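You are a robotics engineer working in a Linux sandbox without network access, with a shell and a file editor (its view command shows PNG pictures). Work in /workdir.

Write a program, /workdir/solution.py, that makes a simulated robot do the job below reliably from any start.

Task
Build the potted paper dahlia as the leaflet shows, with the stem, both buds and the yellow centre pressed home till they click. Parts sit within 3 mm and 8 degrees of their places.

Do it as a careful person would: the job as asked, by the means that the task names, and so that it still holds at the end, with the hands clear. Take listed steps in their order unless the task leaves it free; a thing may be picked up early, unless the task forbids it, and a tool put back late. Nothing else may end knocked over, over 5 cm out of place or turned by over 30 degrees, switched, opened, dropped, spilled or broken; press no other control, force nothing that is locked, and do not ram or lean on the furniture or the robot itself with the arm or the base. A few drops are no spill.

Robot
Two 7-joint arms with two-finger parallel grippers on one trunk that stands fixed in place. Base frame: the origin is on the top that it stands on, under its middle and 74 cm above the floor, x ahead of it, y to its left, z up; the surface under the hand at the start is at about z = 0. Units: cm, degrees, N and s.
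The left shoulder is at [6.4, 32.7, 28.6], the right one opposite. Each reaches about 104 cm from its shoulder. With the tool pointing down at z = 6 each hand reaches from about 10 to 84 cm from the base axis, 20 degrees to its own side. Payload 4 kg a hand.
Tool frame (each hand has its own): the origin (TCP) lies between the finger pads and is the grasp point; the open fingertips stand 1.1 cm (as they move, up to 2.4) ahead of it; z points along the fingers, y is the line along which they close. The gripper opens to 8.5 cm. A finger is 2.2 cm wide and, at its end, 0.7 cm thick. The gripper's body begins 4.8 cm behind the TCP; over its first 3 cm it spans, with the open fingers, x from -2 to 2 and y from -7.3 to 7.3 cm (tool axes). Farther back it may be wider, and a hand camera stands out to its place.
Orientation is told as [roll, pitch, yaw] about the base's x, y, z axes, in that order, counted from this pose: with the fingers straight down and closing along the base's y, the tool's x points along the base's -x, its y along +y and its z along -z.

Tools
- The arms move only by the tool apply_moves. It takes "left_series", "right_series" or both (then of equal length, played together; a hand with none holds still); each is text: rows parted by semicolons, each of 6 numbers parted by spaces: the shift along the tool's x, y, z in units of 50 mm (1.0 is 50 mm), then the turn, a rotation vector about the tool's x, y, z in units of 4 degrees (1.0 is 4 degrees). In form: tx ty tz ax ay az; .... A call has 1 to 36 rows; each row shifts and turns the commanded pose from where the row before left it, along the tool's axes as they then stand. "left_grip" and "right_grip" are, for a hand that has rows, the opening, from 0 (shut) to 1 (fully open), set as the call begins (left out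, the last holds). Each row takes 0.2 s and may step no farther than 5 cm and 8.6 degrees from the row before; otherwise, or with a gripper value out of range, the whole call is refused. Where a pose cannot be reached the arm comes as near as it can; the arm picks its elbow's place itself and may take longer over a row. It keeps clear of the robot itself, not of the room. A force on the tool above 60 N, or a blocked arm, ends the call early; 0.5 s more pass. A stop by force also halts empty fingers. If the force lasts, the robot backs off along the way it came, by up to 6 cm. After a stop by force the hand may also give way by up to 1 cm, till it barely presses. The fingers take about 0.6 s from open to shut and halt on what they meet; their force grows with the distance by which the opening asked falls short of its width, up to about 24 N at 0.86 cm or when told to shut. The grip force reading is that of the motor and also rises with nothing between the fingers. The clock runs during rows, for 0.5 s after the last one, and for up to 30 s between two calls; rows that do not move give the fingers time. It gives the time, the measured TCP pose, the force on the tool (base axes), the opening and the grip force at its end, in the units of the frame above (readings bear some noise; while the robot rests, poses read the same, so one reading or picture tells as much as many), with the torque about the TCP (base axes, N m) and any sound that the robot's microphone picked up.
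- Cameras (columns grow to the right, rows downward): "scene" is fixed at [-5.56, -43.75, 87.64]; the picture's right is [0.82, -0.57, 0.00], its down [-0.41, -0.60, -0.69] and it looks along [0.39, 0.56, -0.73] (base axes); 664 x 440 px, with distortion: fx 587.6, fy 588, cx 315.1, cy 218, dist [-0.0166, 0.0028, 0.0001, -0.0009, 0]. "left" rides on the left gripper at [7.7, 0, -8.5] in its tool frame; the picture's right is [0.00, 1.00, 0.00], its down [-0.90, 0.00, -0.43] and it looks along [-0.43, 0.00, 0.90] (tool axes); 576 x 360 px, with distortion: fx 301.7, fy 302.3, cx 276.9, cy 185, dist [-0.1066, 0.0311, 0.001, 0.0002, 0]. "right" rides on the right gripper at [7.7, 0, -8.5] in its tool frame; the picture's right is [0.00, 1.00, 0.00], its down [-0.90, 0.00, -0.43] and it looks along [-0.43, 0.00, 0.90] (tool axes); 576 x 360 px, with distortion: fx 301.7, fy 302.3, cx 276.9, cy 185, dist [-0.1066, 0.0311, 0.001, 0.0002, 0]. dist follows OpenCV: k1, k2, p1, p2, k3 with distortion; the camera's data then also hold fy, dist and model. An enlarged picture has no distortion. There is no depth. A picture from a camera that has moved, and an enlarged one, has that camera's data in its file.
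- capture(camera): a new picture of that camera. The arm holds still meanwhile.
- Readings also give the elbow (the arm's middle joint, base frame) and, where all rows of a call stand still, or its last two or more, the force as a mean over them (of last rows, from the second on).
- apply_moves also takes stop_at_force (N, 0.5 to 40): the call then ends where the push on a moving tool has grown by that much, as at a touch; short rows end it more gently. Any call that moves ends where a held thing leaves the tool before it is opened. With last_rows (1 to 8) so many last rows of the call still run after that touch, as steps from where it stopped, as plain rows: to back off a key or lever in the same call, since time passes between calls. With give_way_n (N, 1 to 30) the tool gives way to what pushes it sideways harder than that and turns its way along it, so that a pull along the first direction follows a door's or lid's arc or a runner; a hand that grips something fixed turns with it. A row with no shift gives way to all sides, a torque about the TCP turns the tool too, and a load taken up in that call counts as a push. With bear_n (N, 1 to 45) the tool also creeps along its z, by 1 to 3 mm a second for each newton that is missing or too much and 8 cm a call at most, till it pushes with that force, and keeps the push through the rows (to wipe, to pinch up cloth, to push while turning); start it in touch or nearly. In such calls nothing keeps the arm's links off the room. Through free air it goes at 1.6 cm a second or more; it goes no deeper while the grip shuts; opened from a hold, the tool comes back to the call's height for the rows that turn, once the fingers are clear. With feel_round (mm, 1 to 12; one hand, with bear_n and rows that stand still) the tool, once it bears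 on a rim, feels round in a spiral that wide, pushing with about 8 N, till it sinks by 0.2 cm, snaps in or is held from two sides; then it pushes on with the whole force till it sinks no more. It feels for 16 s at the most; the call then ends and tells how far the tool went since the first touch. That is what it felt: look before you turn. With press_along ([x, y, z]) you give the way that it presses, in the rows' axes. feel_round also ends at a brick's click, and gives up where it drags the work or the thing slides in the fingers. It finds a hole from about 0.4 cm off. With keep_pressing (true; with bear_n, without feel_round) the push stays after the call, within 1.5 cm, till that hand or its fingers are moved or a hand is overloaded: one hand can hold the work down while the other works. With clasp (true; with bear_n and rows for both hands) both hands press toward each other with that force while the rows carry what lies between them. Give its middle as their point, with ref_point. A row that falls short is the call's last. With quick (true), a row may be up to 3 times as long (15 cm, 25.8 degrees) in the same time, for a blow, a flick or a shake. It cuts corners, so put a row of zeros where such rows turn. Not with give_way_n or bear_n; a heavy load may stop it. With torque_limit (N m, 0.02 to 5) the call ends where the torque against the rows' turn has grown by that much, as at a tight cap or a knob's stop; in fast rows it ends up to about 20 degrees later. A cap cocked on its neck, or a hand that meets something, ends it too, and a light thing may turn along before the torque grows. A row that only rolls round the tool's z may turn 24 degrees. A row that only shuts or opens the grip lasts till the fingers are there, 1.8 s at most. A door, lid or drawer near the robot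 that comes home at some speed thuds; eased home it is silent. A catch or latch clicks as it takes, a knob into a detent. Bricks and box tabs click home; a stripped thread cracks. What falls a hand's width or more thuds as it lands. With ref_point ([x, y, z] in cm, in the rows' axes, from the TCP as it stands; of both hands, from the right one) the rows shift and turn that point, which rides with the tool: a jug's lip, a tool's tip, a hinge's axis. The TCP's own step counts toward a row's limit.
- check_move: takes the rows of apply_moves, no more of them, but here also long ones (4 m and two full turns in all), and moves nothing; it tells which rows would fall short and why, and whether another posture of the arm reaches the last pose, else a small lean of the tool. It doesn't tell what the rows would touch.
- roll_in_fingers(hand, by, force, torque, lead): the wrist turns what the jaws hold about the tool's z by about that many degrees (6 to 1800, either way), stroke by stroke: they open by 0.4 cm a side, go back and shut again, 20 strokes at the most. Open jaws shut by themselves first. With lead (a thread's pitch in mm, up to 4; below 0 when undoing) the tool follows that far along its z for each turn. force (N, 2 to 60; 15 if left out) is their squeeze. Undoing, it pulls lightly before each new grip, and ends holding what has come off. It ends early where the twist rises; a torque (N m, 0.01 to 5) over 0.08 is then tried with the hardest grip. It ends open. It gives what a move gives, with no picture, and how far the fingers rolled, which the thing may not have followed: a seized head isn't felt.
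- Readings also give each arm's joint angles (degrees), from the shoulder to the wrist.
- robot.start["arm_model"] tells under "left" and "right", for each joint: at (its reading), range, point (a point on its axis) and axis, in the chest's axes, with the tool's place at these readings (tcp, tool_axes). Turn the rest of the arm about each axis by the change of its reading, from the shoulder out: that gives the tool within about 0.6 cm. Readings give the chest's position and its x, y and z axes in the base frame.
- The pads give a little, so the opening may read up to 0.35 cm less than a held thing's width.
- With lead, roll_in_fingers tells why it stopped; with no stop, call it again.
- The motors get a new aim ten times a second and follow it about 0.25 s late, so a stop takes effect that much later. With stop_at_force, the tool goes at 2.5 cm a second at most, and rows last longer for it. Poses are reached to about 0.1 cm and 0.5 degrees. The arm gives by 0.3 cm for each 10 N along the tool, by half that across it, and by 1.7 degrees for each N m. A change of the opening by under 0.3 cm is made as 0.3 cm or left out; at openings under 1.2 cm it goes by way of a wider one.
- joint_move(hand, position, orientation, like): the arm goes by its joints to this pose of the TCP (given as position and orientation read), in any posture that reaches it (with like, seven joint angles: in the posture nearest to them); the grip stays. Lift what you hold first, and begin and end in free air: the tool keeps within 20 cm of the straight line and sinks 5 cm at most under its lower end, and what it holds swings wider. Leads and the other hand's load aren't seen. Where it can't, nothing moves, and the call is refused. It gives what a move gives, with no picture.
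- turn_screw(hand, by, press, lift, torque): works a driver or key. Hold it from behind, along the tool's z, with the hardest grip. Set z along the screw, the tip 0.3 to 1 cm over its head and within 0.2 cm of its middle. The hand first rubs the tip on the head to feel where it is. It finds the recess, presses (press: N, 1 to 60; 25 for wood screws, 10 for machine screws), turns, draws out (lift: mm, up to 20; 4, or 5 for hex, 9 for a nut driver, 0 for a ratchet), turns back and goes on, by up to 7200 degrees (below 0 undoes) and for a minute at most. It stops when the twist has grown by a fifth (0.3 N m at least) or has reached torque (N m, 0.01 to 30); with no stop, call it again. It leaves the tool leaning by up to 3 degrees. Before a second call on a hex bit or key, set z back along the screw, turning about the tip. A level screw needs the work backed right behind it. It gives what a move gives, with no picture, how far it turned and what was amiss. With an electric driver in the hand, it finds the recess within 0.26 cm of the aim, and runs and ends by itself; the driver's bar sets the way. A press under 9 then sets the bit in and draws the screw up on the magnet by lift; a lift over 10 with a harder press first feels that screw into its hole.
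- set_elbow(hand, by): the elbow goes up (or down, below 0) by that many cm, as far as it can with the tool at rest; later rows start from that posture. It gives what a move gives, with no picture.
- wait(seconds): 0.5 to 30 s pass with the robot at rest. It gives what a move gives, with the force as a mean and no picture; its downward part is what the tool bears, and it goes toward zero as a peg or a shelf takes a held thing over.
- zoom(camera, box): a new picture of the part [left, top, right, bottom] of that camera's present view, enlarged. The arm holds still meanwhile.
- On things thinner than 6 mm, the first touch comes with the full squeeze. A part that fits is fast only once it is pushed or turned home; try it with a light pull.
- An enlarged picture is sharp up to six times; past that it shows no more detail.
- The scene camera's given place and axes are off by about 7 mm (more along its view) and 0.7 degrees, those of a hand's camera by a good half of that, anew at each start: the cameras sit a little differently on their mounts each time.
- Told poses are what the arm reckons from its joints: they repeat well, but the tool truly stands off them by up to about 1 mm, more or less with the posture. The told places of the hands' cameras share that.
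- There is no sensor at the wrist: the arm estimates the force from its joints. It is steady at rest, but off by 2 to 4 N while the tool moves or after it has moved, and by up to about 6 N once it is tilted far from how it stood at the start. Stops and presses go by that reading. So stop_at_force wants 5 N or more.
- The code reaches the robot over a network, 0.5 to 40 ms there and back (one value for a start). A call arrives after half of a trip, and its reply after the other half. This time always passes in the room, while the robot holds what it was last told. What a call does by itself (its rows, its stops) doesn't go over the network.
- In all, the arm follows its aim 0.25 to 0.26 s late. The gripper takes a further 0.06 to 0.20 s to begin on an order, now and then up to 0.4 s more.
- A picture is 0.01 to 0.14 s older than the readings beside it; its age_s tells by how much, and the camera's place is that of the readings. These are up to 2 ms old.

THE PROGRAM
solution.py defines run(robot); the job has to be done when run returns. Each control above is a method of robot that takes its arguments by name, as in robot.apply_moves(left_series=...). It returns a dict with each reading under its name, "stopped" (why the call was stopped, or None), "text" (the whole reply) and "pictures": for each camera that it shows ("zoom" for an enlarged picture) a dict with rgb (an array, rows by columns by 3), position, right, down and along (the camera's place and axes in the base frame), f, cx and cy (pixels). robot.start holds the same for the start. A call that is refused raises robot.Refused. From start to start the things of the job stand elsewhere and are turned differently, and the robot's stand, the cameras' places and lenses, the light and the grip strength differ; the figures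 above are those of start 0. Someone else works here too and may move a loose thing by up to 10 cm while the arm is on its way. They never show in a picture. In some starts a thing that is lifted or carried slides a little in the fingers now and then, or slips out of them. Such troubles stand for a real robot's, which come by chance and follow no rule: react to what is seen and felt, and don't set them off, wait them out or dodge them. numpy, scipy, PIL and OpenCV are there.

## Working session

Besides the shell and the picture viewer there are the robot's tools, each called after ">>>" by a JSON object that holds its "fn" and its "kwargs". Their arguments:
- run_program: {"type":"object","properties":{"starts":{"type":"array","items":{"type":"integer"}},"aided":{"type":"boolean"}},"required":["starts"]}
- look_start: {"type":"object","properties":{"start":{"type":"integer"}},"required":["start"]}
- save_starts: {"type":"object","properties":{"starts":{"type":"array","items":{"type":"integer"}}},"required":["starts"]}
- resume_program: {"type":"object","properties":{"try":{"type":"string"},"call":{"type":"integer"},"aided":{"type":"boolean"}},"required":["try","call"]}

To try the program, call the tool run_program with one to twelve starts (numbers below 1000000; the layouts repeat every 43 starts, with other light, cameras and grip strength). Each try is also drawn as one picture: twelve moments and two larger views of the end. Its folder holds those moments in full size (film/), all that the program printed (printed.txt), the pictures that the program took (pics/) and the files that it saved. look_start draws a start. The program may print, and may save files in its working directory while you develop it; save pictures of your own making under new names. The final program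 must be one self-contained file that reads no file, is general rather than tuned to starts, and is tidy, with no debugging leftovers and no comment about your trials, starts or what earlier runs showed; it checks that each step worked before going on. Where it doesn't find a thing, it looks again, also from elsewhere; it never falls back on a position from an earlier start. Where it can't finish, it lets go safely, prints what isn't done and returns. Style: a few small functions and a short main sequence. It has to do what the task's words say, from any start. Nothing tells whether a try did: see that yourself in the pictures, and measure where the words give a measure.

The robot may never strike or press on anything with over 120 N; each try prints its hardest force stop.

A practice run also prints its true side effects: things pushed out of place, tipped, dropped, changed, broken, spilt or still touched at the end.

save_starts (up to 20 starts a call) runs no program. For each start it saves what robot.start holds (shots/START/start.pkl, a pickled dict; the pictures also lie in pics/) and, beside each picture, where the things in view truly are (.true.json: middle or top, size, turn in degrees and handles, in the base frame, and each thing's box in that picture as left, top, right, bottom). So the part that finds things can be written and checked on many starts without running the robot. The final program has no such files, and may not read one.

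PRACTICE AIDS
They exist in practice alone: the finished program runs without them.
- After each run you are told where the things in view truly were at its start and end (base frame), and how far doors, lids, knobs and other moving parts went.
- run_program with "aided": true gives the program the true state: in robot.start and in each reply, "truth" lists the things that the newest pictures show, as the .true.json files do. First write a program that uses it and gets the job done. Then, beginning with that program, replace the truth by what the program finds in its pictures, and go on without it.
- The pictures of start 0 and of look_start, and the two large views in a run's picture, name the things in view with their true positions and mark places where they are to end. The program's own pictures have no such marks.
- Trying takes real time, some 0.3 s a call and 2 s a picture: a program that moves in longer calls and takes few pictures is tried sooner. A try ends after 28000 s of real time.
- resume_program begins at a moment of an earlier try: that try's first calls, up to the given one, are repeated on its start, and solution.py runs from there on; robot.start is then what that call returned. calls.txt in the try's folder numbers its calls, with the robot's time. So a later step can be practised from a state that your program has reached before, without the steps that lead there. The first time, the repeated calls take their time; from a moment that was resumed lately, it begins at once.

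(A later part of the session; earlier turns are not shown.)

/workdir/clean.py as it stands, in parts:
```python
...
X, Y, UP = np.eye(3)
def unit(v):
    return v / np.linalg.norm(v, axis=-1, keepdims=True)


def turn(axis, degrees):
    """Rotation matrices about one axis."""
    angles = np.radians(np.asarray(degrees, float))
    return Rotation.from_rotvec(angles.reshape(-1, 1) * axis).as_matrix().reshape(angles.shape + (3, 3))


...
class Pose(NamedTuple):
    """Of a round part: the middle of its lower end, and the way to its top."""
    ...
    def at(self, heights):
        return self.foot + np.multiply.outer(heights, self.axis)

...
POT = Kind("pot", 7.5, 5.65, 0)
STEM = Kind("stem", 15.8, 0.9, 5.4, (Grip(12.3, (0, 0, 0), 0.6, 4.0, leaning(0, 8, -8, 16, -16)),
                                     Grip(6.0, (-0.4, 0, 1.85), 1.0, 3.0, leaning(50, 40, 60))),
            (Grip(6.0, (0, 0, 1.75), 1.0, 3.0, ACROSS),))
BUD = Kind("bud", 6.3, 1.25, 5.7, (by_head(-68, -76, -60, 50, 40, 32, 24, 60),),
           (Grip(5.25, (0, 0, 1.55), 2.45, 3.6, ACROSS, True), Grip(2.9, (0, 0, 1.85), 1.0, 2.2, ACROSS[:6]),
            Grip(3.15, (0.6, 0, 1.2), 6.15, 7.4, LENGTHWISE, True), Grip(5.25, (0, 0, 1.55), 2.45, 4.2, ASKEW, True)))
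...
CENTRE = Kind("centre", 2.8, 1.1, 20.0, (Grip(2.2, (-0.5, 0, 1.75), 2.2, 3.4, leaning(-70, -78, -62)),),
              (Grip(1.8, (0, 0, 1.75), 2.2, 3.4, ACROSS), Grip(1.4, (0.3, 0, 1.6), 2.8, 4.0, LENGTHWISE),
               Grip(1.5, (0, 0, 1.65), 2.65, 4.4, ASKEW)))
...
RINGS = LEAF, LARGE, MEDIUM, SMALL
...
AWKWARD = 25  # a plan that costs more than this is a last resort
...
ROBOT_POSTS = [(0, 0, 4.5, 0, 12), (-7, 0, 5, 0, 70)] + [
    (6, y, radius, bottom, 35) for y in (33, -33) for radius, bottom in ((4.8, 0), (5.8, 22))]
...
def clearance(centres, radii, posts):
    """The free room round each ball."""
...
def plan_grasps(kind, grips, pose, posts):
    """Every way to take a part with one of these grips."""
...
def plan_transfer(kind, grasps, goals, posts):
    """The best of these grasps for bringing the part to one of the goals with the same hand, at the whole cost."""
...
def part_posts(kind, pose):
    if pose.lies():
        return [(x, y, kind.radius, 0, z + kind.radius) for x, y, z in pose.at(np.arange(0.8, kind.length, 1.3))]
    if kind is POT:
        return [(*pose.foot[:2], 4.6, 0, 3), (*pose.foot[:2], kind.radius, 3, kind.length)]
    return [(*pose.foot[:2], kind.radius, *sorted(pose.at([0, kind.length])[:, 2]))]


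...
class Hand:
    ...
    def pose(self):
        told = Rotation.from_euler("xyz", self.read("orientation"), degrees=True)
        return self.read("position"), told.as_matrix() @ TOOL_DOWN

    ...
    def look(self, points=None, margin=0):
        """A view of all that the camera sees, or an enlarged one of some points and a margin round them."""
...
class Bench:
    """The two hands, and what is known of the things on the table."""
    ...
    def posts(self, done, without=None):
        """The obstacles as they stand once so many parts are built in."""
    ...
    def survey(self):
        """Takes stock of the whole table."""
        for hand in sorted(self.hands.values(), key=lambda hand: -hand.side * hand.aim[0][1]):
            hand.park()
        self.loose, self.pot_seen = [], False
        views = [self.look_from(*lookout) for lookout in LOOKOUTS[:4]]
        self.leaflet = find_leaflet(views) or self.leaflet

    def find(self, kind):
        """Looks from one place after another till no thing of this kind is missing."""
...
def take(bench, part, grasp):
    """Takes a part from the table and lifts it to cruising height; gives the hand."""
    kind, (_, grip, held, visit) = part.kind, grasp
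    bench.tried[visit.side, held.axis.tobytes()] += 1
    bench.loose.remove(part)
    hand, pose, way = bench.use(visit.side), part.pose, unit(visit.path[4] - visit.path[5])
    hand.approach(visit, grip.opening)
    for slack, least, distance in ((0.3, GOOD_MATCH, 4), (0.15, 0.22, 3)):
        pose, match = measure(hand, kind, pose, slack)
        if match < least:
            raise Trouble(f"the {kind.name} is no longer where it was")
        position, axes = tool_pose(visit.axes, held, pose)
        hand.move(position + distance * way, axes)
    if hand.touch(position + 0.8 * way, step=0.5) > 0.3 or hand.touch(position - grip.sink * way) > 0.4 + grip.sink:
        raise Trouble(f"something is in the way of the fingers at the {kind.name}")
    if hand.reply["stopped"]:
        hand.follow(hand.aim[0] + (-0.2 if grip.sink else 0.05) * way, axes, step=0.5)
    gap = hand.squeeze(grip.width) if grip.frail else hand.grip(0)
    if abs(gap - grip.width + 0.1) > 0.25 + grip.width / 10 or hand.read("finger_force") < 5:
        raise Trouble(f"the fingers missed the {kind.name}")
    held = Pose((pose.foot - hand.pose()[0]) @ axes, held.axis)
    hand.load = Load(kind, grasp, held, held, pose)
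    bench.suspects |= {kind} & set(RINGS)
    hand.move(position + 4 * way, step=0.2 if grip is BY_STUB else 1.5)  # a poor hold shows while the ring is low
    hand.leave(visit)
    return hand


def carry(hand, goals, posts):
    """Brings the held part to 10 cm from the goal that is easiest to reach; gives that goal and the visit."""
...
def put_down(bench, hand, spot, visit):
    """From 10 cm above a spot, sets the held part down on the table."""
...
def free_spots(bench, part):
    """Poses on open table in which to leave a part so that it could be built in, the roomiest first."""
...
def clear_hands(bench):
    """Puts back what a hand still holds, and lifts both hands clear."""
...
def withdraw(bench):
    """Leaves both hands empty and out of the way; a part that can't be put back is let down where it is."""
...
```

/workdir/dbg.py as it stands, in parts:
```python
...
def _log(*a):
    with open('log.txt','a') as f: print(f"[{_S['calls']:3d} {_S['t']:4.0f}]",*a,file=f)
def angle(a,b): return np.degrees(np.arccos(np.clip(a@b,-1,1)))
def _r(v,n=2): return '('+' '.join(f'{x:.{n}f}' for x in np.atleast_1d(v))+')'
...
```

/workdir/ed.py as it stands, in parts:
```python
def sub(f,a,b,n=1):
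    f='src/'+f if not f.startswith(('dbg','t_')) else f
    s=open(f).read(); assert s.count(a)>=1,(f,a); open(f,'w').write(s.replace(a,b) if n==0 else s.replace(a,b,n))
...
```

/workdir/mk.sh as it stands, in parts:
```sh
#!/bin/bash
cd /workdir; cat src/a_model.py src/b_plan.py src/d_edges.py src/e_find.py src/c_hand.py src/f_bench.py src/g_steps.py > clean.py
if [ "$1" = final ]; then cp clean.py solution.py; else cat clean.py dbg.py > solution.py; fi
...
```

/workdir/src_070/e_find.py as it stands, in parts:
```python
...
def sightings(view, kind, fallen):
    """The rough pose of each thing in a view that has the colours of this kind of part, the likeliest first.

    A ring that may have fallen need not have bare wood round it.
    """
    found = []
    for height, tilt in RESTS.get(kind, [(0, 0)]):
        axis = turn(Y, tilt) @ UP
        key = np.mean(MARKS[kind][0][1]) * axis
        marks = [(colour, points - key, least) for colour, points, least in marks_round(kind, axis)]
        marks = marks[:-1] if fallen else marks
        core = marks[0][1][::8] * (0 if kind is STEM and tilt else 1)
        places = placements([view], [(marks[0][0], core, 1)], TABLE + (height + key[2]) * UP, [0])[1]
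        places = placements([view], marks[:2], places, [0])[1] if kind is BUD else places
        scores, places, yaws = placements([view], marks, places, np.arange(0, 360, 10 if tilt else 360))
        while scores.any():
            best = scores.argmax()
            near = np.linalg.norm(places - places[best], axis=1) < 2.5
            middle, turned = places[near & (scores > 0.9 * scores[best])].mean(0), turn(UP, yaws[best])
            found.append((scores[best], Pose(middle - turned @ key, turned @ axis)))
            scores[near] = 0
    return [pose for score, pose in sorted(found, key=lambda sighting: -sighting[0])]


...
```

```bash
cd /workdir && cat > x22.py <<'E'
def _run(robot):
    b=Bench(robot); clear_hands(b); b.survey(); R=np.random.default_rng(3)
    for kind,gi,lo,hi in TRIALS:
        try:
            b.find(kind)
            p=max((q for q in b.loose if q.kind is kind),key=lambda q:clearance(q.pose.at(1.5),0,b.posts(0,q)+ROBOT_POSTS))
            grip=kind.spare_grips[gi]; real=b.posts(0,p); mid=p.pose.at(kind.length/2)*(1,1,0); G=[]
            for n in range(12):
                c0=mid+turn(UP,R.uniform(0,360))@X*R.uniform(7,10)
                virt=part_posts(POT,Pose(c0,UP))+[q for k in (STEM,)+(RINGS if kind is CENTRE else ()) for q in part_posts(k,Pose(c0+k.seat*UP,UP))]
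                G=[g for g in plan_grasps(kind,(grip,),p.pose,real+virt) if g.cost>AWKWARD and lo<=angle(g.visit.axes[:,2],-UP)<=hi]
                if G: break
            if not G: _log('EXP none',kind.name,gi); continue
            for spot in free_spots(b,p):
                g=plan_transfer(kind,G,[spot],real)
                if np.isfinite(g.cost): break
            _log('EXP',kind.name,gi,'lean from vertical',round(angle(g.visit.axes[:,2],-UP)),'held',_r(g.held.axis),'way',_r(unit(g.visit.path[4]-g.visit.path[5])),'spot mid',_r(spot.at(kind.length/2)))
            h=take(b,p,g); h.look(h.pose()[0]+1.7*h.pose()[1][:,2],4); put_down(b,h,*carry(h,[spot],real)); b.tried.clear()
        except Trouble as e:
            _log('EXP FAIL',e); clear_hands(b); b.survey()
    withdraw(b)
TRIALS=[(CENTRE,2,0,30),(CENTRE,2,30,70),(CENTRE,1,25,70),(BUD,3,0,30),(BUD,3,30,70),(CENTRE,2,30,70),(BUD,2,15,70),(CENTRE,1,38,70)]
E
cat clean.py dbg.py x22.py > solution.py
```

```text
(no output)
```

>>> {"fn": "run_program", "kwargs": {"starts": [8], "aided": true}}

```text
start 8: the program ran to its end; ended at 507 s after 252 calls; force stops 0; side effects: none; picture: runs/073_start8/film.png
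truly, at the start (base frame, cm): plaster-filled pot middle [38.3, 8.5, 3.8], turned 149.0 degrees; leaf ring middle [43.6, 31.1, 0.7], turned -123.0 degrees; large petal ring middle [21.8, -12.7, 1.3], turned 20.0 degrees; medium petal ring middle [23.9, 28.7, 1.6], turned 89.0 degrees; small petal ring middle [22.8, 11.2, 1.6], turned -47.0 degrees; dahlia stem middle [52.4, -1.2, 8.6], turned -84.0 degrees; dahlia bud middle [52.3, 13.1, 0.8], turned -61.0 degrees; dahlia bud middle [46.8, -11.3, 0.8], turned 135.0 degrees; dahlia centre middle [15.5, 2.6, 1.0], turned -56.0 degrees; drilled block middle [52.4, -1.2, 1.4], turned -84.0 degrees; leaflet middle [68.5, 5.6, 13.3], turned -88.0 degrees; dye tub middle [72.0, -26.5, 2.7], turned -115.0 degrees; dye tub middle [74.0, -21.0, 2.7], turned -80.0 degrees
truly, at the end (base frame, cm): plaster-filled pot middle [38.3, 8.5, 3.8], turned 149.0 degrees; leaf ring middle [43.6, 31.1, 0.7], turned -123.0 degrees; large petal ring middle [21.8, -12.7, 1.3], turned 20.0 degrees; medium petal ring middle [23.9, 28.7, 1.6], turned 89.0 degrees; small petal ring middle [22.8, 11.2, 1.6], turned -47.0 degrees; dahlia stem middle [52.4, -1.2, 8.6], turned -84.0 degrees; dahlia bud middle [52.3, 13.1, 0.8], turned -61.0 degrees; dahlia bud middle [39.9, -12.0, 0.8], turned 23.0 degrees; dahlia centre middle [34.0, -23.9, 1.0], turned 99.0 degrees
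```

```bash
cd /workdir; cp final_070.py solution.py; sed -n '/EXP/,$p' runs/073_start8/log.txt | cut -c1-190
```

```text
[ 30   48] EXP centre 2 lean from vertical 29 held (-0.75 -0.60 0.27) way (0.67 -0.23 0.71) spot mid (37.00 -9.00 1.05)
[ 30   48] TAKE centre -1 cost 89.1 width 2.65 lean 110 (16.3 2.3 2.5)
[ 33   67] measure v18 right centre 0.3 q 0.43 mid (15.61 2.61 1.03) tilt 84 az -57 ERR (0.11 0.01 0.03) tilt 84 yaw -56.0
[ 35   69] measure v19 right centre 0.15 q 0.43 mid (15.60 2.61 1.03) tilt 84 az -57 ERR (0.10 0.01 0.03) tilt 84 yaw -56.0
[ 39   74]    shut gap 2.2 force 34.0 at (16.28 2.52 2.68) F (0 -0 5)
[ 44   82] carried cost 27.3 (37.7 -9.1 2.7)
[ 44   82] PUT DOWN centre (37.8 -10.2 0.9)
[ 57  113] measure v24 left centre 0.5 q 0.15 mid (68.63 48.53 1.40) tilt 0 az -180 ERR (30.63 57.73 0.40) tilt 84 yaw -103.0
[ 58  113] measure v25 left centre 0.5 q 0.21 mid (68.58 48.70 1.05) tilt 84 az -8 ERR (30.58 57.90 0.05) tilt 84 yaw -103.0
[ 62  124] measure v27 right centre 0.5 q 0.46 mid (37.93 -8.75 1.04) tilt 84 az -34 ERR (-0.07 0.45 0.04) tilt 84 yaw -103.0
[ 62  124] EXP centre 2 lean from vertical 44 held (-0.66 0.60 0.46) way (0.23 -0.67 0.71) spot mid (37.00 -9.00 1.04)
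[ 62  124] TAKE centre -1 cost 76.8 width 2.65 lean 125 (38.2 -9.8 2.2)
[ 65  136] measure v28 right centre 0.3 q 0.43 mid (38.12 -9.29 1.03) tilt 84 az -33 ERR (0.12 -0.09 0.03) tilt 84 yaw -103.0
[ 67  137] measure v29 right centre 0.15 q 0.43 mid (38.09 -9.27 0.97) tilt 84 az -33 ERR (0.09 -0.07 -0.03) tilt 84 yaw -103.0
[ 70  142]     right {'stop_at_force': 6} (38.48 -10.43 2.40) F (1 0 1) gap 4.44 heard None | stopped in row 6 (right hand): FORCE
[ 72  143]    shut gap 2.87 force 34.3 at (38.48 -10.51 2.50) F (2 -2 3)
[ 77  151] carried cost 26.5 (37.4 -10.2 2.6)
[ 77  151] PUT DOWN centre (38.2 -9.8 0.9)
[ 85  160] measure v32 right centre 0.5 q 0.23 mid (68.82 47.51 1.06) tilt 84 az 4 ERR (31.92 56.51 0.06) tilt 84 yaw -105.0
[ 86  160] measure v33 right centre 0.5 q 0.14 mid (68.68 47.53 1.42) tilt 0 az -180 ERR (31.78 56.53 0.42) tilt 84 yaw -105.0
[ 87  160] measure v34 right centre 0.5 q 0.24 mid (73.17 46.55 1.05) tilt 84 az 4 ERR (36.27 55.55 0.05) tilt 84 yaw -105.0
[ 93  185] measure v37 left centre 0.5 q 0.22 mid (68.53 48.66 1.05) tilt 84 az -7 ERR (31.63 57.66 0.05) tilt 84 yaw -105.0
[ 94  185] measure v38 left centre 0.5 q 0.14 mid (68.58 48.52 1.40) tilt 0 az -180 ERR (31.68 57.52 0.40) tilt 84 yaw -105.0
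[ 98  196] measure v40 right centre 0.5 q 0.47 mid (36.78 -8.53 1.04) tilt 84 az -35 ERR (-0.12 0.47 0.04) tilt 84 yaw -105.0
[ 98  196] EXP centre 1 lean from vertical 39 held (0.00 0.99 -0.10) way (-0.44 -0.55 0.71) spot mid (37.00 -9.00 1.04)
[ 98  196] TAKE centre 1 cost 38.4 width 2.8 lean -0 (36.3 -9.2 2.5)
[102  214] measure v41 left centre 0.3 q 0.40 mid (36.84 -8.96 1.03) tilt 84 az -34 ERR (-0.06 0.04 0.03) tilt 84 yaw -105.0
[104  215] measure v42 left centre 0.15 q 0.42 mid (36.87 -8.94 1.02) tilt 84 az -31 ERR (-0.03 0.06 0.02) tilt 84 yaw -105.0
[108  220]    shut gap 2.84 force 33.3 at (36.50 -9.66 2.60) F (-1 0 2)
[112  224] REFUSED joint_move it found no way there; nothing moved left (31 -8 39) (65 19 0 69 9 87 -61)
[115  235] carried cost 0.0 (36.3 -8.9 2.7)
[115  235] PUT DOWN centre (37.1 -7.6 0.9)
[118  240]     left {'stop_at_force': 6} (36.24 -8.87 3.27) F (-2 3 1) gap 2.81 heard None | stopped in row 6 (left hand): FORCE
[123  245] measure v45 left centre 0.5 q 0.43 mid (37.04 -8.90 1.05) tilt 84 az 86 ERR (0.14 -0.00 0.05) tilt 85 yaw 170.0
[123  245] EXP bud 3 lean from vertical 19 held (-0.66 0.60 -0.46) way (0.00 0.00 1.00) spot mid (37.00 -21.00 0.79)
[123  245] TAKE bud 1 cost 60.8 width 2.45 lean 55 (46.0 -13.5 2.7)
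[126  254] measure v46 left bud 0.3 q 0.43 mid (46.92 -11.36 0.78) tilt 79 az 79 ERR (0.12 -0.06 -0.02) tilt 80 yaw 135.0
[128  256] measure v47 left bud 0.15 q 0.42 mid (46.91 -11.38 0.77) tilt 79 az 79 ERR (0.11 -0.08 -0.03) tilt 80 yaw 135.0
[133  262]    squeezed gap 2.41 force 14.1
[138  270] carried cost 27.0 (36.2 -23.4 2.8)
[138  270] PUT DOWN bud (37.6 -18.0 0.2)
[146  280] measure v50 left bud 0.5 q 0.39 mid (37.35 -21.05 0.78) tilt 79 az 73 ERR (0.15 -0.05 -0.02) tilt 80 yaw 129.0
[146  280] EXP bud 3 lean from vertical 34 held (0.75 0.60 0.27) way (-0.25 0.66 0.71) spot mid (43.00 -21.00 0.78)
[146  280] TAKE bud -1 cost 63.8 width 2.45 lean -110 (36.5 -22.2 2.5)
[150  314] measure v51 right bud 0.3 q 0.44 mid (37.18 -21.20 0.77) tilt 79 az 73 ERR (-0.02 -0.20 -0.03) tilt 80 yaw 129.0
[152  315] measure v52 right bud 0.15 q 0.35 mid (37.13 -21.23 0.76) tilt 79 az 73 ERR (-0.07 -0.23 -0.04) tilt 80 yaw 129.0
[157  321]    squeezed gap 2.35 force 13.4
[162  329] carried cost 26.5 (42.1 -22.2 2.6)
[162  329] PUT DOWN bud (43.9 -18.0 0.2)
[170  339] measure v55 right bud 0.5 q 0.45 mid (42.74 -21.07 0.80) tilt 79 az 78 ERR (0.04 -0.27 -0.00) tilt 80 yaw 135.0
[170  339] EXP centre 2 lean from vertical 34 held (0.57 0.60 -0.57) way (0.39 -0.59 0.71) spot mid (43.00 -9.00 1.05)
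[170  339] TAKE centre -1 cost 72.9 width 2.65 lean -45 (37.4 -9.8 2.4)
[173  348] measure v56 right centre 0.3 q 0.46 mid (37.01 -9.04 1.04) tilt 84 az 85 ERR (0.11 -0.14 0.04) tilt 85 yaw 170.0
[175  349] measure v57 right centre 0.15 q 0.42 mid (37.01 -9.08 1.05) tilt 84 az 87 ERR (0.11 -0.18 0.05) tilt 85 yaw 170.0
[178  354]     right {'stop_at_force': 6} (37.48 -10.06 2.67) F (3 -1 0) gap 4.35 heard None | stopped in row 6 (right hand): FORCE
[180  355]    shut gap 2.15 force 34.0 at (37.68 -10.31 2.90) F (4 -4 3)
[182  358]     right {} (39.01 -12.24 21.09) F (2 -2 -1) gap 0.0 heard thud, thud | stopped in row 7 (right hand): the held thing left the tool
[182  358] TROUBLE take the centre slipped out of the fingers
[182  358] EXP FAIL the centre slipped out of the fingers
[188  378] pot v59 (38.42 8.46 0.00) (-0.86 0.50 0.00) q 0.62
[189  378] measure v60 left leaf ring 0.5 q 0.46 mid (43.91 31.35 0.65) tilt 0 az -180 ERR (0.31 0.25 -0.05) tilt 0 yaw -123.0
[190  378] measure v61 left medium ring 0.5 q 0.52 mid (23.94 28.44 1.60) tilt 0 az -180 ERR (0.04 -0.26 0.00) tilt 0 yaw 89.0
[191  378] measure v62 left small ring 0.5 q 0.47 mid (22.88 11.14 1.60) tilt 0 az -180 ERR (0.08 -0.06 0.00) tilt 0 yaw -47.0
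[192  378] measure v63 left bud 0.5 q 0.38 mid (52.34 13.15 0.79) tilt 79 az -60 ERR (0.04 0.05 -0.01) tilt 79 yaw -61.0
[193  378] measure v64 left centre 0.5 q 0.39 mid (33.31 -0.25 1.04) tilt 84 az 29 ERR (0.11 -0.15 0.04) tilt 84 yaw -41.0
[194  378] measure v65 left stem 0.5 q 0.48 mid (52.56 -1.32 8.60) tilt 0 az -180 ERR (0.16 -0.12 0.00) tilt 0 yaw -84.0
[201  398] measure v68 right large ring 0.5 q 0.49 mid (21.60 -12.31 1.36) tilt 0 az -180 ERR (-0.20 0.39 0.06) tilt 0 yaw 20.0
[202  398] measure v69 right bud 0.5 q 0.35 mid (42.57 -20.42 0.79) tilt 79 az 78 ERR (-0.13 0.38 -0.01) tilt 80 yaw 135.0
[204  402] EXP bud 2 lean from vertical 39 held (0.00 -0.99 -0.10) way (-0.70 0.10 0.71) spot mid (40.00 -12.00 0.79)
[204  402] TAKE bud 1 cost 39.0 width 6.15 lean -0 (42.3 -20.2 2.1)
[208  418] measure v71 left bud 0.3 q 0.39 mid (42.72 -20.82 0.77) tilt 79 az 78 ERR (0.02 -0.02 -0.03) tilt 80 yaw 135.0
[210  419] measure v72 left bud 0.15 q 0.42 mid (42.82 -20.85 0.75) tilt 79 az 79 ERR (0.12 -0.05 -0.05) tilt 80 yaw 135.0
[215  425]    squeezed gap 6.0 force 12.5
[220  434] carried cost 0.0 (40.7 -12.1 2.4)
[220  434] PUT DOWN bud (40.6 -9.0 0.2)
[228  444] measure v75 left bud 0.5 q 0.45 mid (39.94 -12.04 0.79) tilt 79 az 79 ERR (0.04 -0.04 -0.01) tilt 80 yaw 23.0
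[228  444] EXP centre 1 lean from vertical 39 held (0.00 0.99 -0.10) way (0.30 -0.64 0.71) spot mid (34.00 -24.00 1.04)
[228  444] TAKE centre -1 cost 34.3 width 2.8 lean -0 (33.7 -0.9 2.5)
[232  469] measure v76 right centre 0.3 q 0.37 mid (33.32 -0.30 1.01) tilt 84 az 29 ERR (0.12 -0.20 0.01) tilt 84 yaw -41.0
[234  470] measure v77 right centre 0.15 q 0.41 mid (33.28 -0.19 0.95) tilt 84 az 32 ERR (0.08 -0.09 -0.05) tilt 84 yaw -41.0
[238  476]    shut gap 2.84 force 33.6 at (33.75 -0.83 2.55) F (4 -1 4)
[243  484] carried cost 1.5 (34.0 -23.9 2.8)
[243  484] PUT DOWN centre (35.2 -23.3 0.9)
[251  494] measure v80 right centre 0.5 q 0.42 mid (34.20 -24.02 1.05) tilt 84 az 28 ERR (0.20 -0.12 0.05) tilt 84 yaw 99.0
[252  507] END real 583 cpu 69 pictures 80
```

```bash
cd /workdir && for d in runs/{041,042,048,052,063,065,069,070}_*; do f=$d/printed.txt; if [ -s $f ]; then echo "$(basename $d): $(uniq -c $f | sed 's/^ *1 //; s/^ *//; s/ out of the fingers//; s/the //g; s/ is no longer where it was/ moved/' | tr '\n' ';' | cut -c1-220)"; fi; done; ls -d runs/{041,042,048,052,063,065,069,070}_* | wc -l
```

```text
041_start1036: leaf ring moved;medium ring slipped;5 medium ring moved;not built in: medium ring, small ring, centre;
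041_start1044: medium ring moved;
041_start1048: large ring moved;2 fingers missed small ring;
041_start1068: centre slipped;
042_start2065: medium ring slipped;5 medium ring is nowhere to be seen;not built in: medium ring, small ring, centre;
042_start2069: left arm is stuck: it found no way there; nothing moved;
042_start2085: 2 small ring does not go in;
042_start2097: fingers missed medium ring;small ring slipped;small ring does not lie in fingers as it should;
042_start2106: large ring moved;
048_start3012: large ring moved;
048_start3016: medium ring moved;
048_start3020: small ring moved;
048_start3028: fingers missed leaf ring;
048_start3032: right arm did not get where it was to go;small ring moved;
048_start3033: medium ring moved;
048_start3036: medium ring slipped;5 medium ring moved;not built in: medium ring, small ring, centre;
052_start2097: bud slipped;large ring moved;small ring is nowhere to be seen;
052_start3036: leaf ring slipped;
063_start4301: medium ring slipped;
063_start4309: stem slipped;10 left arm did not get where it was to go;not built in: bud, leaf ring, large ring, medium ring, small ring, centre;
065_start4312: centre moved;
065_start4313: medium ring slipped;6 no hand can bring medium ring to its place;
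065_start4315: stem slipped;
065_start4352: medium ring slipped;
069_start4325: bud slipped;
069_start4329: large ring moved;2 centre slipped;
069_start4333: large ring moved;
069_start4334: fingers missed leaf ring;
070_start4336: leaf ring slipped;medium ring slipped;centre slipped;9 no hand can bring centre to its place;not built in: centre;
070_start4338: large ring moved;
070_start4342: bud can't be brought to its place as it is held;
070_start4345: leaf ring moved;
070_start4346: bud slipped;bud is nowhere to be seen;no hand can bring bud to its place;3 bud is nowhere to be seen;no hand can bring bud to its place;3 bud is nowhere to be seen;not built in: bud, bud, leaf ring, large ring, medium ri
90
```

```bash
cd /workdir && python3 - <<'E'
from ed import *
sub('e_find.py','[pose for score, pose in sorted','[pose for _, pose in sorted')
E
./mk.sh final; awk 'length>120 {print FILENAME": "FNR}' solution.py; diff final_070.py solution.py
```

```text
1287 clean.py
105a106,107
> ASKEW = np.concatenate([0.8 * leaning(-79, 79, -55, 55, -45, 45, -110, 110, -125, 125, -135, 135) + 0.6 * y
>                         for y in (Y, -Y)])  # the shutting pads swing the part round
113c115
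<             Grip(3.15, (0.6, 0, 1.2), 6.15, 7.4, LENGTHWISE, True)))
---
>             Grip(3.15, (0.6, 0, 1.2), 6.15, 7.4, LENGTHWISE, True), Grip(5.25, (0, 0, 1.55), 2.45, 4.2, ASKEW, True)))
120c122,123
<               (Grip(1.8, (0, 0, 1.75), 2.2, 3.4, ACROSS), Grip(1.4, (0.3, 0, 1.6), 2.8, 4.0, LENGTHWISE)))
---
>               (Grip(1.8, (0, 0, 1.75), 2.2, 3.4, ACROSS), Grip(1.4, (0.3, 0, 1.6), 2.8, 4.0, LENGTHWISE),
>                Grip(1.5, (0, 0, 1.65), 2.65, 4.4, ASKEW)))
133a137,138
> AWKWARD = 25  # a plan that costs more than this is a last resort
> LEVEL = 0.12  # the greatest slope of a line between the pads that counts as level
266c271,289
<     return best_visit(side, paths, axes, gap, posts, load_balls(kind, held))
---
>     visit = best_visit(side, paths, axes, gap, posts, load_balls(kind, held))
>     if kind in (BUD, CENTRE) and pose.lies() and (np.isinf(visit.cost) or abs(axes[0, 2, 1]) > LEVEL):
>         return plan_tight_visit(side, kind, gap, held, pose, posts, axes[0])
>     return visit
> 
> 
> def plan_tight_visit(side, kind, gap, held, pose, posts, axes):
>     """For a part that lies in a tight spot: the tool may lean any way that keeps its pads level, and come in low."""
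>     axes = turn(pose.axis, np.arange(-60, 61, 10)) @ axes
>     tilts = abs(axes[:, 2, 1])
>     axes = axes[tilts <= max(tilts.min(), LEVEL)]
>     ways = unit(UP + np.multiply.outer([0, 1, -1, 1, -1, 3, -3], np.cross(UP, axes[:, :, 1])))
>     corners = np.concatenate([*(4 * ways[:3] + 7 * UP), *(13 * ways[3:])])
>     axes, ways = np.tile(axes, (len(ways), 1, 1)), ways.reshape(-1, 3)
>     position = pose.foot - axes @ held.foot
>     paths = ways_down(side, position + corners - 10 * UP, axes, UP, CRUISE)
>     paths[:, 4], paths[:, 5] = position + 4 * ways, position
>     visit = best_visit(side, paths, axes, gap, posts, load_balls(kind, held))
>     return visit._replace(cost=visit.cost + AWKWARD)
292a316,317
>     if kind is POT:
>         return [(*pose.foot[:2], 4.6, 0, 3), (*pose.foot[:2], kind.radius, 3, kind.length)]
581c606
<     return [pose for score, pose in sorted(found, key=lambda sighting: -sighting[0])]
---
>     return [pose for _, pose in sorted(found, key=lambda sighting: -sighting[0])]
885c910
<                 room = clearance(guess.at(np.array([1.0])), 0, ROBOT_POSTS + self.posts(self.done))[0]
---
>                 room = clearance(guess.at(np.mean(MARKS[kind][0][1])), 0, ROBOT_POSTS + self.posts(self.done))
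1065c1090
<         if plan_part(bench, part, max(ORDER.index(kind), bench.done)).cost > 25:
---
>         if plan_part(bench, part, max(ORDER.index(kind), bench.done)).cost > AWKWARD:
```

```bash
cd /workdir && python3 - <<'E'
from ed import *
sub('b_plan.py','''*(13 * ways[3:])])
''','''*(13 * ways[3:])])  # from these the paths go straight up
''')
sub('b_plan.py','''    if kind is POT:
        return [(*pose''','''    if kind is POT:  # it tapers
        return [(*pose''')
E
./mk.sh final; awk 'length>120 {print FILENAME": "FNR}' solution.py; cp -r src src_074; cp solution.py final_074.py; md5sum solution.py
```

```text
1287 clean.py
94b8c2e9911110e12440ffbc7b178791  solution.py
```

>>> {"fn": "run_program", "kwargs": {"starts": [4347,4348,4349,4350,4351,4353,4354,4355,4356,4357,4358,4359]}}

```text
start 4347: the program ran to its end; ended at 634 s after 339 calls; force stops 0; side effects: none; picture: runs/074_start4347/film.png
truly, at the start (base frame, cm): plaster-filled pot middle [35.4, 11.1, 3.8], turned -146.0 degrees; leaf ring middle [22.7, 31.2, 0.7], turned 87.0 degrees; large petal ring middle [17.2, -14.9, 1.3], turned 165.0 degrees; medium petal ring middle [19.0, 2.2, 1.6], turned 10.0 degrees; small petal ring middle [39.6, 27.6, 1.6], turned -175.0 degrees; dahlia stem middle [39.6, -15.5, 8.6], turned -86.0 degrees; dahlia bud middle [37.9, -3.5, 0.8], turned -11.0 degrees; dahlia bud middle [35.5, -32.7, 0.8], turned 40.0 degrees; dahlia centre middle [46.2, -1.0, 1.0], turned -47.0 degrees; drilled block middle [39.6, -15.5, 1.4], turned -86.0 degrees; leaflet middle [66.4, -4.0, 13.3], turned -90.0 degrees; ribbon reel middle [63.5, 51.5, 1.1], turned -90.0 degrees; crepe fold middle [72.0, 50.0, 1.8], turned -89.0 degrees;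 crepe fold middle [72.0, 50.0, 0.6], turned -94.0 degrees; ribbon reel middle [61.5, 58.5, 1.1], turned -90.0 degrees
truly, at the end (base frame, cm): plaster-filled pot middle [35.4, 11.1, 3.8], turned -146.0 degrees; leaf ring middle [35.7, 10.8, 15.2], turned -35.0 degrees; large petal ring middle [35.4, 11.0, 17.2], turned -73.0 degrees; medium petal ring middle [35.3, 11.2, 18.8], turned 111.0 degrees; small petal ring middle [35.4, 11.1, 20.2], turned -85.0 degrees; dahlia stem middle [35.4, 11.1, 13.3], turned -41.0 degrees; dahlia bud middle [37.9, 12.8, 8.8], turned 60.0 degrees; dahlia bud middle [32.9, 9.4, 8.8], turned -150.0 degrees; dahlia centre middle [35.4, 11.1, 21.5], turned -45.0 degrees

start 4348: the program ran to its end; ended at 811 s after 363 calls; force stops 0; side effects: none; picture: runs/074_start4348/film.png
truly, at the start (base frame, cm): plaster-filled pot middle [24.9, -17.5, 3.8], turned -10.0 degrees; leaf ring middle [32.6, -48.4, 0.7], turned -6.0 degrees; large petal ring middle [36.8, 2.7, 1.3], turned -142.0 degrees; medium petal ring middle [3.8, -46.3, 1.6], turned 112.0 degrees; small petal ring middle [17.1, -37.9, 1.6], turned 42.0 degrees; dahlia stem middle [10.2, 1.5, 8.6], turned 79.0 degrees; dahlia bud middle [11.1, -18.4, 0.8], turned 90.0 degrees; dahlia bud middle [5.2, 16.3, 0.8], turned 22.0 degrees; dahlia centre middle [1.4, -26.3, 1.0], turned -63.0 degrees
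truly, at the end (base frame, cm): plaster-filled pot middle [24.9, -17.5, 3.8], turned -11.0 degrees; leaf ring middle [24.6, -17.6, 15.2], turned -172.0 degrees; large petal ring middle [25.0, -17.4, 17.2], turned 96.0 degrees; medium petal ring middle [25.0, -17.6, 18.8], turned -55.0 degrees; small petal ring middle [25.0, -17.5, 20.2], turned 147.0 degrees; dahlia stem middle [24.9, -17.5, 13.3], turned -116.0 degrees; dahlia centre middle [24.9, -17.5, 21.5], turned 177.0 degrees
the centre is no longer where it was

start 4349: the program ran to its end; ended at 654 s after 347 calls; force stops 0; side effects: none; picture: runs/074_start4349/film.png
truly, at the start (base frame, cm): plaster-filled pot middle [34.8, -4.0, 3.8], turned 176.0 degrees; leaf ring middle [29.0, 24.3, 0.7], turned -40.0 degrees; large petal ring middle [32.6, -20.5, 1.3], turned -93.0 degrees; medium petal ring middle [13.7, -2.8, 1.6], turned -77.0 degrees; small petal ring middle [48.0, 9.5, 1.6], turned -129.0 degrees; dahlia stem middle [47.3, -16.5, 8.6], turned -95.0 degrees; dahlia bud middle [16.6, -19.2, 0.8], turned -149.0 degrees; dahlia bud middle [48.2, -36.7, 0.8], turned -135.0 degrees; dahlia centre middle [40.6, 4.9, 1.0], turned -14.0 degrees; drilled block middle [47.3, -16.5, 1.4], turned -95.0 degrees; dye tub middle [72.0, -41.5, 2.7], turned -115.0 degrees; dye tub middle [74.0, -36.0, 2.7], turned -80.0 degrees; plaster tub middle [73.0, -53.0, 4.0], turned -90.0 degrees; leaflet middle [64.9, 0.0, 13.3], turned -90.0 degrees; dye tub middle [67.0, -63.0, 2.7], turned -70.0 degrees; dye tub middle [75.0, -61.5, 2.7], turned -85.0 degrees
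truly, at the end (base frame, cm): plaster-filled pot middle [34.8, -4.0, 3.8], turned 176.0 degrees; leaf ring middle [35.0, -4.2, 15.2], turned -40.0 degrees; large petal ring middle [34.6, -4.0, 17.2], turned -152.0 degrees; medium petal ring middle [34.8, -4.1, 18.8], turned -60.0 degrees; small petal ring middle [34.8, -4.1, 20.2], turned -10.0 degrees; dahlia stem middle [34.8, -4.0, 13.3], turned -77.0 degrees; dahlia bud middle [31.8, -3.8, 8.8], turned -136.0 degrees; dahlia bud middle [37.8, -4.2, 8.8], turned -31.0 degrees; dahlia centre middle [34.8, -4.0, 21.5], turned -88.0 degrees
the medium ring slipped out of the fingers

start 4350: the program ran to its end; ended at 656 s after 324 calls; force stops 0; side effects: none; picture: runs/074_start4350/film.png
truly, at the start (base frame, cm): plaster-filled pot middle [35.0, -1.4, 3.8], turned -63.0 degrees; leaf ring middle [24.6, 44.9, 0.7], turned -5.0 degrees; large petal ring middle [13.7, -15.1, 1.3], turned -2.0 degrees; medium petal ring middle [15.4, 16.4, 1.6], turned -166.0 degrees; small petal ring middle [37.2, 19.5, 1.6], turned 65.0 degrees; dahlia stem middle [38.8, -22.3, 8.6], turned -84.0 degrees; dahlia bud middle [48.2, -30.1, 0.8], turned 30.0 degrees; dahlia bud middle [45.6, -7.3, 0.8], turned -95.0 degrees; dahlia centre middle [21.7, 5.6, 1.0], turned 53.0 degrees; drilled block middle [38.8, -22.3, 1.4], turned -84.0 degrees; leaflet middle [66.3, 1.9, 13.3], turned -89.0 degrees; dye tub middle [72.0, -36.5, 2.7], turned -115.0 degrees; dye tub middle [74.0, -31.0, 2.7], turned -80.0 degrees; plaster tub middle [73.0, -48.0, 4.0], turned -90.0 degrees
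truly, at the end (base frame, cm): plaster-filled pot middle [35.0, -1.4, 3.8], turned -63.0 degrees; leaf ring middle [35.3, -1.5, 15.2], turned -17.0 degrees; large petal ring middle [35.0, -1.3, 17.2], turned 116.0 degrees; medium petal ring middle [35.1, -1.4, 18.8], turned -46.0 degrees; small petal ring middle [35.0, -1.3, 20.2], turned -175.0 degrees; dahlia stem middle [35.0, -1.4, 13.3], turned -67.0 degrees; dahlia bud middle [36.3, -4.1, 8.8], turned -75.0 degrees; dahlia bud middle [33.6, 1.3, 8.8], turned 60.0 degrees; dahlia centre middle [35.0, -1.4, 21.5], turned 59.0 degrees
the leaf ring is no longer where it was

start 4351: the program ran to its end; ended at 573 s after 279 calls; force stops 0; side effects: none; picture: runs/074_start4351/film.png
truly, at the start (base frame, cm): plaster-filled pot middle [38.3, 8.5, 3.8], turned 149.0 degrees; leaf ring middle [43.6, 31.1, 0.7], turned -123.0 degrees; large petal ring middle [21.7, -12.7, 1.3], turned 20.0 degrees; medium petal ring middle [23.9, 28.7, 1.6], turned 89.0 degrees; small petal ring middle [22.8, 11.2, 1.6], turned -47.0 degrees; dahlia stem middle [52.4, -1.3, 8.6], turned -84.0 degrees; dahlia bud middle [52.3, 13.1, 0.8], turned -61.0 degrees; dahlia bud middle [46.8, -11.3, 0.8], turned 135.0 degrees; dahlia centre middle [15.5, 2.5, 1.0], turned -56.0 degrees; drilled block middle [52.4, -1.3, 1.4], turned -84.0 degrees; leaflet middle [68.5, 5.6, 13.3], turned -88.0 degrees
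truly, at the end (base frame, cm): plaster-filled pot middle [38.3, 8.5, 3.8], turned 149.0 degrees; leaf ring middle [38.7, 8.5, 15.2], turned -4.0 degrees; large petal ring middle [38.4, 8.4, 17.2], turned -34.0 degrees; medium petal ring middle [38.4, 8.5, 18.8], turned 14.0 degrees; small petal ring middle [38.3, 8.5, 20.2], turned -70.0 degrees; dahlia stem middle [38.3, 8.5, 13.3], turned -137.0 degrees; dahlia bud middle [40.9, 7.0, 8.8], turned -49.0 degrees; dahlia bud middle [35.8, 10.0, 8.8], turned 178.0 degrees; dahlia centre middle [38.3, 8.5, 21.5], turned -76.0 degrees

start 4353: the program ran to its end; ended at 653 s after 319 calls; force stops 0; side effects: none; picture: runs/074_start4353/film.png
truly, at the start (base frame, cm): plaster-filled pot middle [13.8, 18.7, 3.8], turned -177.0 degrees; leaf ring middle [23.3, 42.0, 0.7], turned 79.0 degrees; large petal ring middle [9.8, -17.6, 1.3], turned 76.0 degrees; medium petal ring middle [25.7, 3.9, 1.6], turned 28.0 degrees; small petal ring middle [43.1, 36.0, 1.6], turned -10.0 degrees; dahlia stem middle [39.1, -15.6, 8.6], turned -113.0 degrees; dahlia bud middle [41.0, 16.6, 0.8], turned -145.0 degrees; dahlia bud middle [43.7, -1.4, 0.8], turned -165.0 degrees; dahlia centre middle [36.4, 8.8, 1.0], turned -48.0 degrees; leaflet middle [61.9, 6.1, 13.3], turned -94.0 degrees; drilled block middle [39.1, -15.6, 1.4], turned -113.0 degrees; ribbon reel middle [58.5, 56.5, 1.1], turned -90.0 degrees; ribbon reel middle [56.5, 63.5, 1.1], turned -90.0 degrees; ribbon reel middle [51.0, 69.0, 1.1], turned -90.0 degrees; crepe fold middle [67.0, 55.0, 1.8], turned -89.0 degrees; crepe fold middle [67.0, 55.0, 0.6], turned -94.0 degrees
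truly, at the end (base frame, cm): plaster-filled pot middle [13.8, 18.8, 3.8], turned -177.0 degrees; leaf ring middle [13.9, 19.1, 15.2], turned 74.0 degrees; large petal ring middle [13.8, 18.6, 17.2], turned -38.0 degrees; medium petal ring middle [13.8, 18.6, 18.8], turned -113.0 degrees; small petal ring middle [13.8, 18.7, 20.2], turned 35.0 degrees; dahlia stem middle [13.8, 18.8, 13.3], turned 21.0 degrees; dahlia bud middle [16.8, 18.9, 8.8], turned -37.0 degrees; dahlia bud middle [10.8, 18.6, 8.8], turned -148.0 degrees; dahlia centre middle [13.8, 18.8, 21.5], turned -38.0 degrees

start 4354: the program ran to its end; ended at 601 s after 315 calls; force stops 0; side effects: none; picture: runs/074_start4354/film.png
truly, at the start (base frame, cm): plaster-filled pot middle [23.8, 5.6, 3.8], turned -80.0 degrees; leaf ring middle [31.5, 32.7, 0.7], turned 1.0 degrees; large petal ring middle [17.4, -12.4, 1.3], turned -103.0 degrees; medium petal ring middle [42.9, 6.1, 1.6], turned 86.0 degrees; small petal ring middle [23.0, 18.9, 1.6], turned -73.0 degrees; dahlia stem middle [40.8, -12.8, 8.6], turned -97.0 degrees; dahlia bud middle [41.3, 20.1, 0.8], turned 92.0 degrees; dahlia bud middle [35.2, -29.5, 0.8], turned 143.0 degrees; dahlia centre middle [13.8, 3.2, 1.0], turned -74.0 degrees; drilled block middle [40.8, -12.8, 1.4], turned -97.0 degrees; leaflet middle [64.0, 3.0, 13.3], turned -87.0 degrees
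truly, at the end (base frame, cm): plaster-filled pot middle [23.8, 5.6, 3.8], turned -80.0 degrees; leaf ring middle [24.1, 5.6, 15.2], turned 1.0 degrees; large petal ring middle [23.6, 5.6, 17.2], turned -157.0 degrees; medium petal ring middle [23.7, 5.7, 18.8], turned 86.0 degrees; small petal ring middle [23.8, 5.6, 20.2], turned -56.0 degrees; dahlia stem middle [23.8, 5.6, 13.3], turned 81.0 degrees; dahlia bud middle [24.3, 2.6, 8.8], turned -30.0 degrees; dahlia centre middle [23.8, 5.6, 21.5], turned 63.0 degrees

start 4355: the program ran to its end; ended at 731 s after 392 calls; force stops 0; side effects: none; picture: runs/074_start4355/film.png
truly, at the start (base frame, cm): plaster-filled pot middle [25.6, 24.0, 3.8], turned -129.0 degrees; leaf ring middle [52.7, 47.7, 0.7], turned -83.0 degrees; large petal ring middle [16.6, -17.1, 1.3], turned -118.0 degrees; medium petal ring middle [46.4, 29.6, 1.6], turned 12.0 degrees; small petal ring middle [49.9, 9.0, 1.6], turned -102.0 degrees; dahlia stem middle [43.0, -6.1, 8.6], turned -58.0 degrees; dahlia bud middle [41.5, 17.6, 0.8], turned 139.0 degrees; dahlia bud middle [37.4, -5.4, 0.8], turned 40.0 degrees; dahlia centre middle [13.0, 1.1, 1.0], turned -11.0 degrees; drilled block middle [43.0, -6.1, 1.4], turned -58.0 degrees; ribbon reel middle [63.5, 61.5, 1.1], turned -90.0 degrees; ribbon reel middle [61.5, 68.5, 1.1], turned -90.0 degrees; ribbon reel middle [56.0, 74.0, 1.1], turned -90.0 degrees; crepe fold middle [72.0, 60.0, 1.8], turned -89.0 degrees; crepe fold middle [72.0, 60.0, 0.6], turned -94.0 degrees; ribbon reel middle [63.0, 75.0, 1.1], turned -90.0 degrees
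truly, at the end (base frame, cm): plaster-filled pot middle [25.5, 24.0, 3.8], turned -129.0 degrees; leaf ring middle [25.7, 23.6, 15.2], turned -66.0 degrees; large petal ring middle [25.5, 23.9, 17.2], turned -125.0 degrees; medium petal ring middle [25.7, 24.0, 18.8], turned 18.0 degrees; small petal ring middle [25.6, 24.0, 20.2], turned 97.0 degrees; dahlia stem middle [25.5, 24.0, 13.3], turned -13.0 degrees; dahlia bud middle [27.4, 26.3, 8.8], turned 105.0 degrees; dahlia bud middle [23.7, 21.7, 8.8], turned 74.0 degrees; dahlia centre middle [25.5, 24.0, 21.5], turned -1.0 degrees
the centre is no longer where it was
the bud slipped out of the fingers

start 4356: the program ran to its end; ended at 549 s after 290 calls; force stops 0; side effects: none; picture: runs/074_start4356/film.png
truly, at the start (base frame, cm): plaster-filled pot middle [33.9, 5.0, 3.8], turned -84.0 degrees; leaf ring middle [37.3, 32.9, 0.7], turned 68.0 degrees; large petal ring middle [22.9, -14.2, 1.3], turned -82.0 degrees; medium petal ring middle [49.6, 3.2, 1.6], turned 87.0 degrees; small petal ring middle [11.8, 13.3, 1.6], turned 41.0 degrees; dahlia stem middle [44.9, -21.1, 8.6], turned -65.0 degrees; dahlia bud middle [48.3, 16.8, 0.8], turned 51.0 degrees; dahlia bud middle [36.6, -34.2, 0.8], turned 169.0 degrees; dahlia centre middle [23.3, 12.7, 1.0], turned 53.0 degrees; leaflet middle [66.6, 5.1, 13.3], turned -89.0 degrees; drilled block middle [44.9, -21.1, 1.4], turned -65.0 degrees; ribbon reel middle [63.5, 51.5, 1.1], turned -90.0 degrees; ribbon reel middle [61.5, 58.5, 1.1], turned -90.0 degrees
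truly, at the end (base frame, cm): plaster-filled pot middle [33.9, 5.0, 3.8], turned -84.0 degrees; leaf ring middle [34.1, 5.3, 15.2], turned 67.0 degrees; large petal ring middle [34.1, 5.1, 17.2], turned 24.0 degrees; medium petal ring middle [33.8, 5.1, 18.8], turned 150.0 degrees; small petal ring middle [34.0, 5.0, 20.2], turned 86.0 degrees; dahlia stem middle [33.9, 5.0, 13.3], turned -75.0 degrees; dahlia bud middle [33.6, 8.0, 8.8], turned 53.0 degrees; dahlia bud middle [34.2, 2.0, 8.8], turned -74.0 degrees; dahlia centre middle [33.9, 5.0, 21.5], turned 58.0 degrees

start 4357: the program ran to its end; ended at 569 s after 319 calls; force stops 0; side effects: none; picture: runs/074_start4357/film.png
truly, at the start (base frame, cm): plaster-filled pot middle [17.6, 11.1, 3.8], turned 11.0 degrees; leaf ring middle [29.6, 48.1, 0.7], turned -1.0 degrees; large petal ring middle [19.2, -15.8, 1.3], turned -156.0 degrees; medium petal ring middle [25.6, 28.4, 1.6], turned -141.0 degrees; small petal ring middle [43.4, 33.8, 1.6], turned 167.0 degrees; dahlia stem middle [37.0, -13.3, 8.6], turned -102.0 degrees; dahlia bud middle [50.5, -19.4, 0.8], turned 6.0 degrees; dahlia bud middle [51.9, -11.9, 0.8], turned 28.0 degrees; dahlia centre middle [28.8, 7.9, 1.0], turned -37.0 degrees; drilled block middle [37.0, -13.3, 1.4], turned -102.0 degrees; leaflet middle [66.0, 16.0, 13.3], turned -93.0 degrees; dye tub middle [72.0, -26.5, 2.7], turned -115.0 degrees; dye tub middle [74.0, -21.0, 2.7], turned -80.0 degrees
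truly, at the end (base frame, cm): plaster-filled pot middle [17.6, 11.2, 3.8], turned 11.0 degrees; leaf ring middle [17.6, 10.8, 15.2], turned -91.0 degrees; large petal ring middle [17.7, 11.2, 17.2], turned 26.0 degrees; medium petal ring middle [17.8, 11.2, 18.8], turned -21.0 degrees; small petal ring middle [17.6, 11.2, 20.2], turned 17.0 degrees; dahlia stem middle [17.6, 11.2, 13.3], turned -42.0 degrees; dahlia bud middle [20.5, 11.7, 8.8], turned 48.0 degrees; dahlia bud middle [14.7, 10.6, 8.8], turned -125.0 degrees; dahlia centre middle [17.6, 11.2, 21.5], turned 38.0 degrees

start 4358: the program ran to its end; ended at 553 s after 292 calls; force stops 0; side effects: none; picture: runs/074_start4358/film.png
truly, at the start (base frame, cm): plaster-filled pot middle [27.5, -9.6, 3.8], turned -38.0 degrees; leaf ring middle [33.0, 12.4, 0.7], turned 177.0 degrees; large petal ring middle [14.3, -57.6, 1.3], turned 66.0 degrees; medium petal ring middle [44.8, -7.0, 1.6], turned 80.0 degrees; small petal ring middle [31.8, -22.8, 1.6], turned 107.0 degrees; dahlia stem middle [46.0, -49.2, 8.6], turned -79.0 degrees; dahlia bud middle [23.6, -41.0, 0.8], turned -159.0 degrees; dahlia bud middle [46.3, -34.5, 0.8], turned 120.0 degrees; dahlia centre middle [36.4, -54.8, 1.0], turned -88.0 degrees; drilled block middle [46.0, -49.2, 1.4], turned -79.0 degrees; leaflet middle [66.2, -26.2, 13.3], turned -91.0 degrees
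truly, at the end (base frame, cm): plaster-filled pot middle [27.6, -9.6, 3.8], turned -38.0 degrees; leaf ring middle [27.3, -9.6, 15.2], turned 176.0 degrees; large petal ring middle [27.6, -9.6, 17.2], turned 134.0 degrees; medium petal ring middle [27.6, -9.7, 18.8], turned -130.0 degrees; small petal ring middle [27.6, -9.7, 20.2], turned -43.0 degrees; dahlia stem middle [27.6, -9.6, 13.3], turned 87.0 degrees; dahlia bud middle [25.2, -7.8, 8.8], turned -173.0 degrees; dahlia bud middle [30.0, -11.5, 8.8], turned -64.0 degrees; dahlia centre middle [27.6, -9.6, 21.5], turned -54.0 degrees

start 4359: the program ran to its end; ended at 552 s after 297 calls; force stops 0; side effects: none; picture: runs/074_start4359/film.png
truly, at the start (base frame, cm): plaster-filled pot middle [34.3, -1.4, 3.8], turned 100.0 degrees; leaf ring middle [26.5, 34.8, 0.7], turned -99.0 degrees; large petal ring middle [14.6, -15.9, 1.3], turned 2.0 degrees; medium petal ring middle [42.1, 16.2, 1.6], turned 174.0 degrees; small petal ring middle [49.5, -9.4, 1.6], turned -172.0 degrees; dahlia stem middle [35.1, -24.3, 8.6], turned -92.0 degrees; dahlia bud middle [30.6, 12.1, 0.8], turned -119.0 degrees; dahlia bud middle [50.5, -20.6, 0.8], turned -45.0 degrees; dahlia centre middle [22.3, 6.1, 1.0], turned 21.0 degrees; leaflet middle [65.8, 7.6, 13.3], turned -92.0 degrees; drilled block middle [35.1, -24.3, 1.4], turned -92.0 degrees; dye tub middle [72.0, -36.5, 2.7], turned -115.0 degrees; dye tub middle [74.0, -31.0, 2.7], turned -80.0 degrees; plaster tub middle [73.0, -48.0, 4.0], turned -90.0 degrees
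truly, at the end (base frame, cm): plaster-filled pot middle [34.3, -1.4, 3.8], turned 100.0 degrees; leaf ring middle [34.1, -1.7, 15.2], turned -108.0 degrees; large petal ring middle [34.3, -1.3, 17.2], turned 114.0 degrees; medium petal ring middle [34.2, -1.4, 18.8], turned 164.0 degrees; small petal ring middle [34.3, -1.4, 20.2], turned -22.0 degrees; dahlia stem middle [34.3, -1.4, 13.3], turned 1.0 degrees; dahlia bud middle [34.8, -4.3, 8.8], turned -74.0 degrees; dahlia bud middle [33.8, 1.6, 8.8], turned 75.0 degrees; dahlia centre middle [34.3, -1.4, 21.5], turned -52.0 degrees
```

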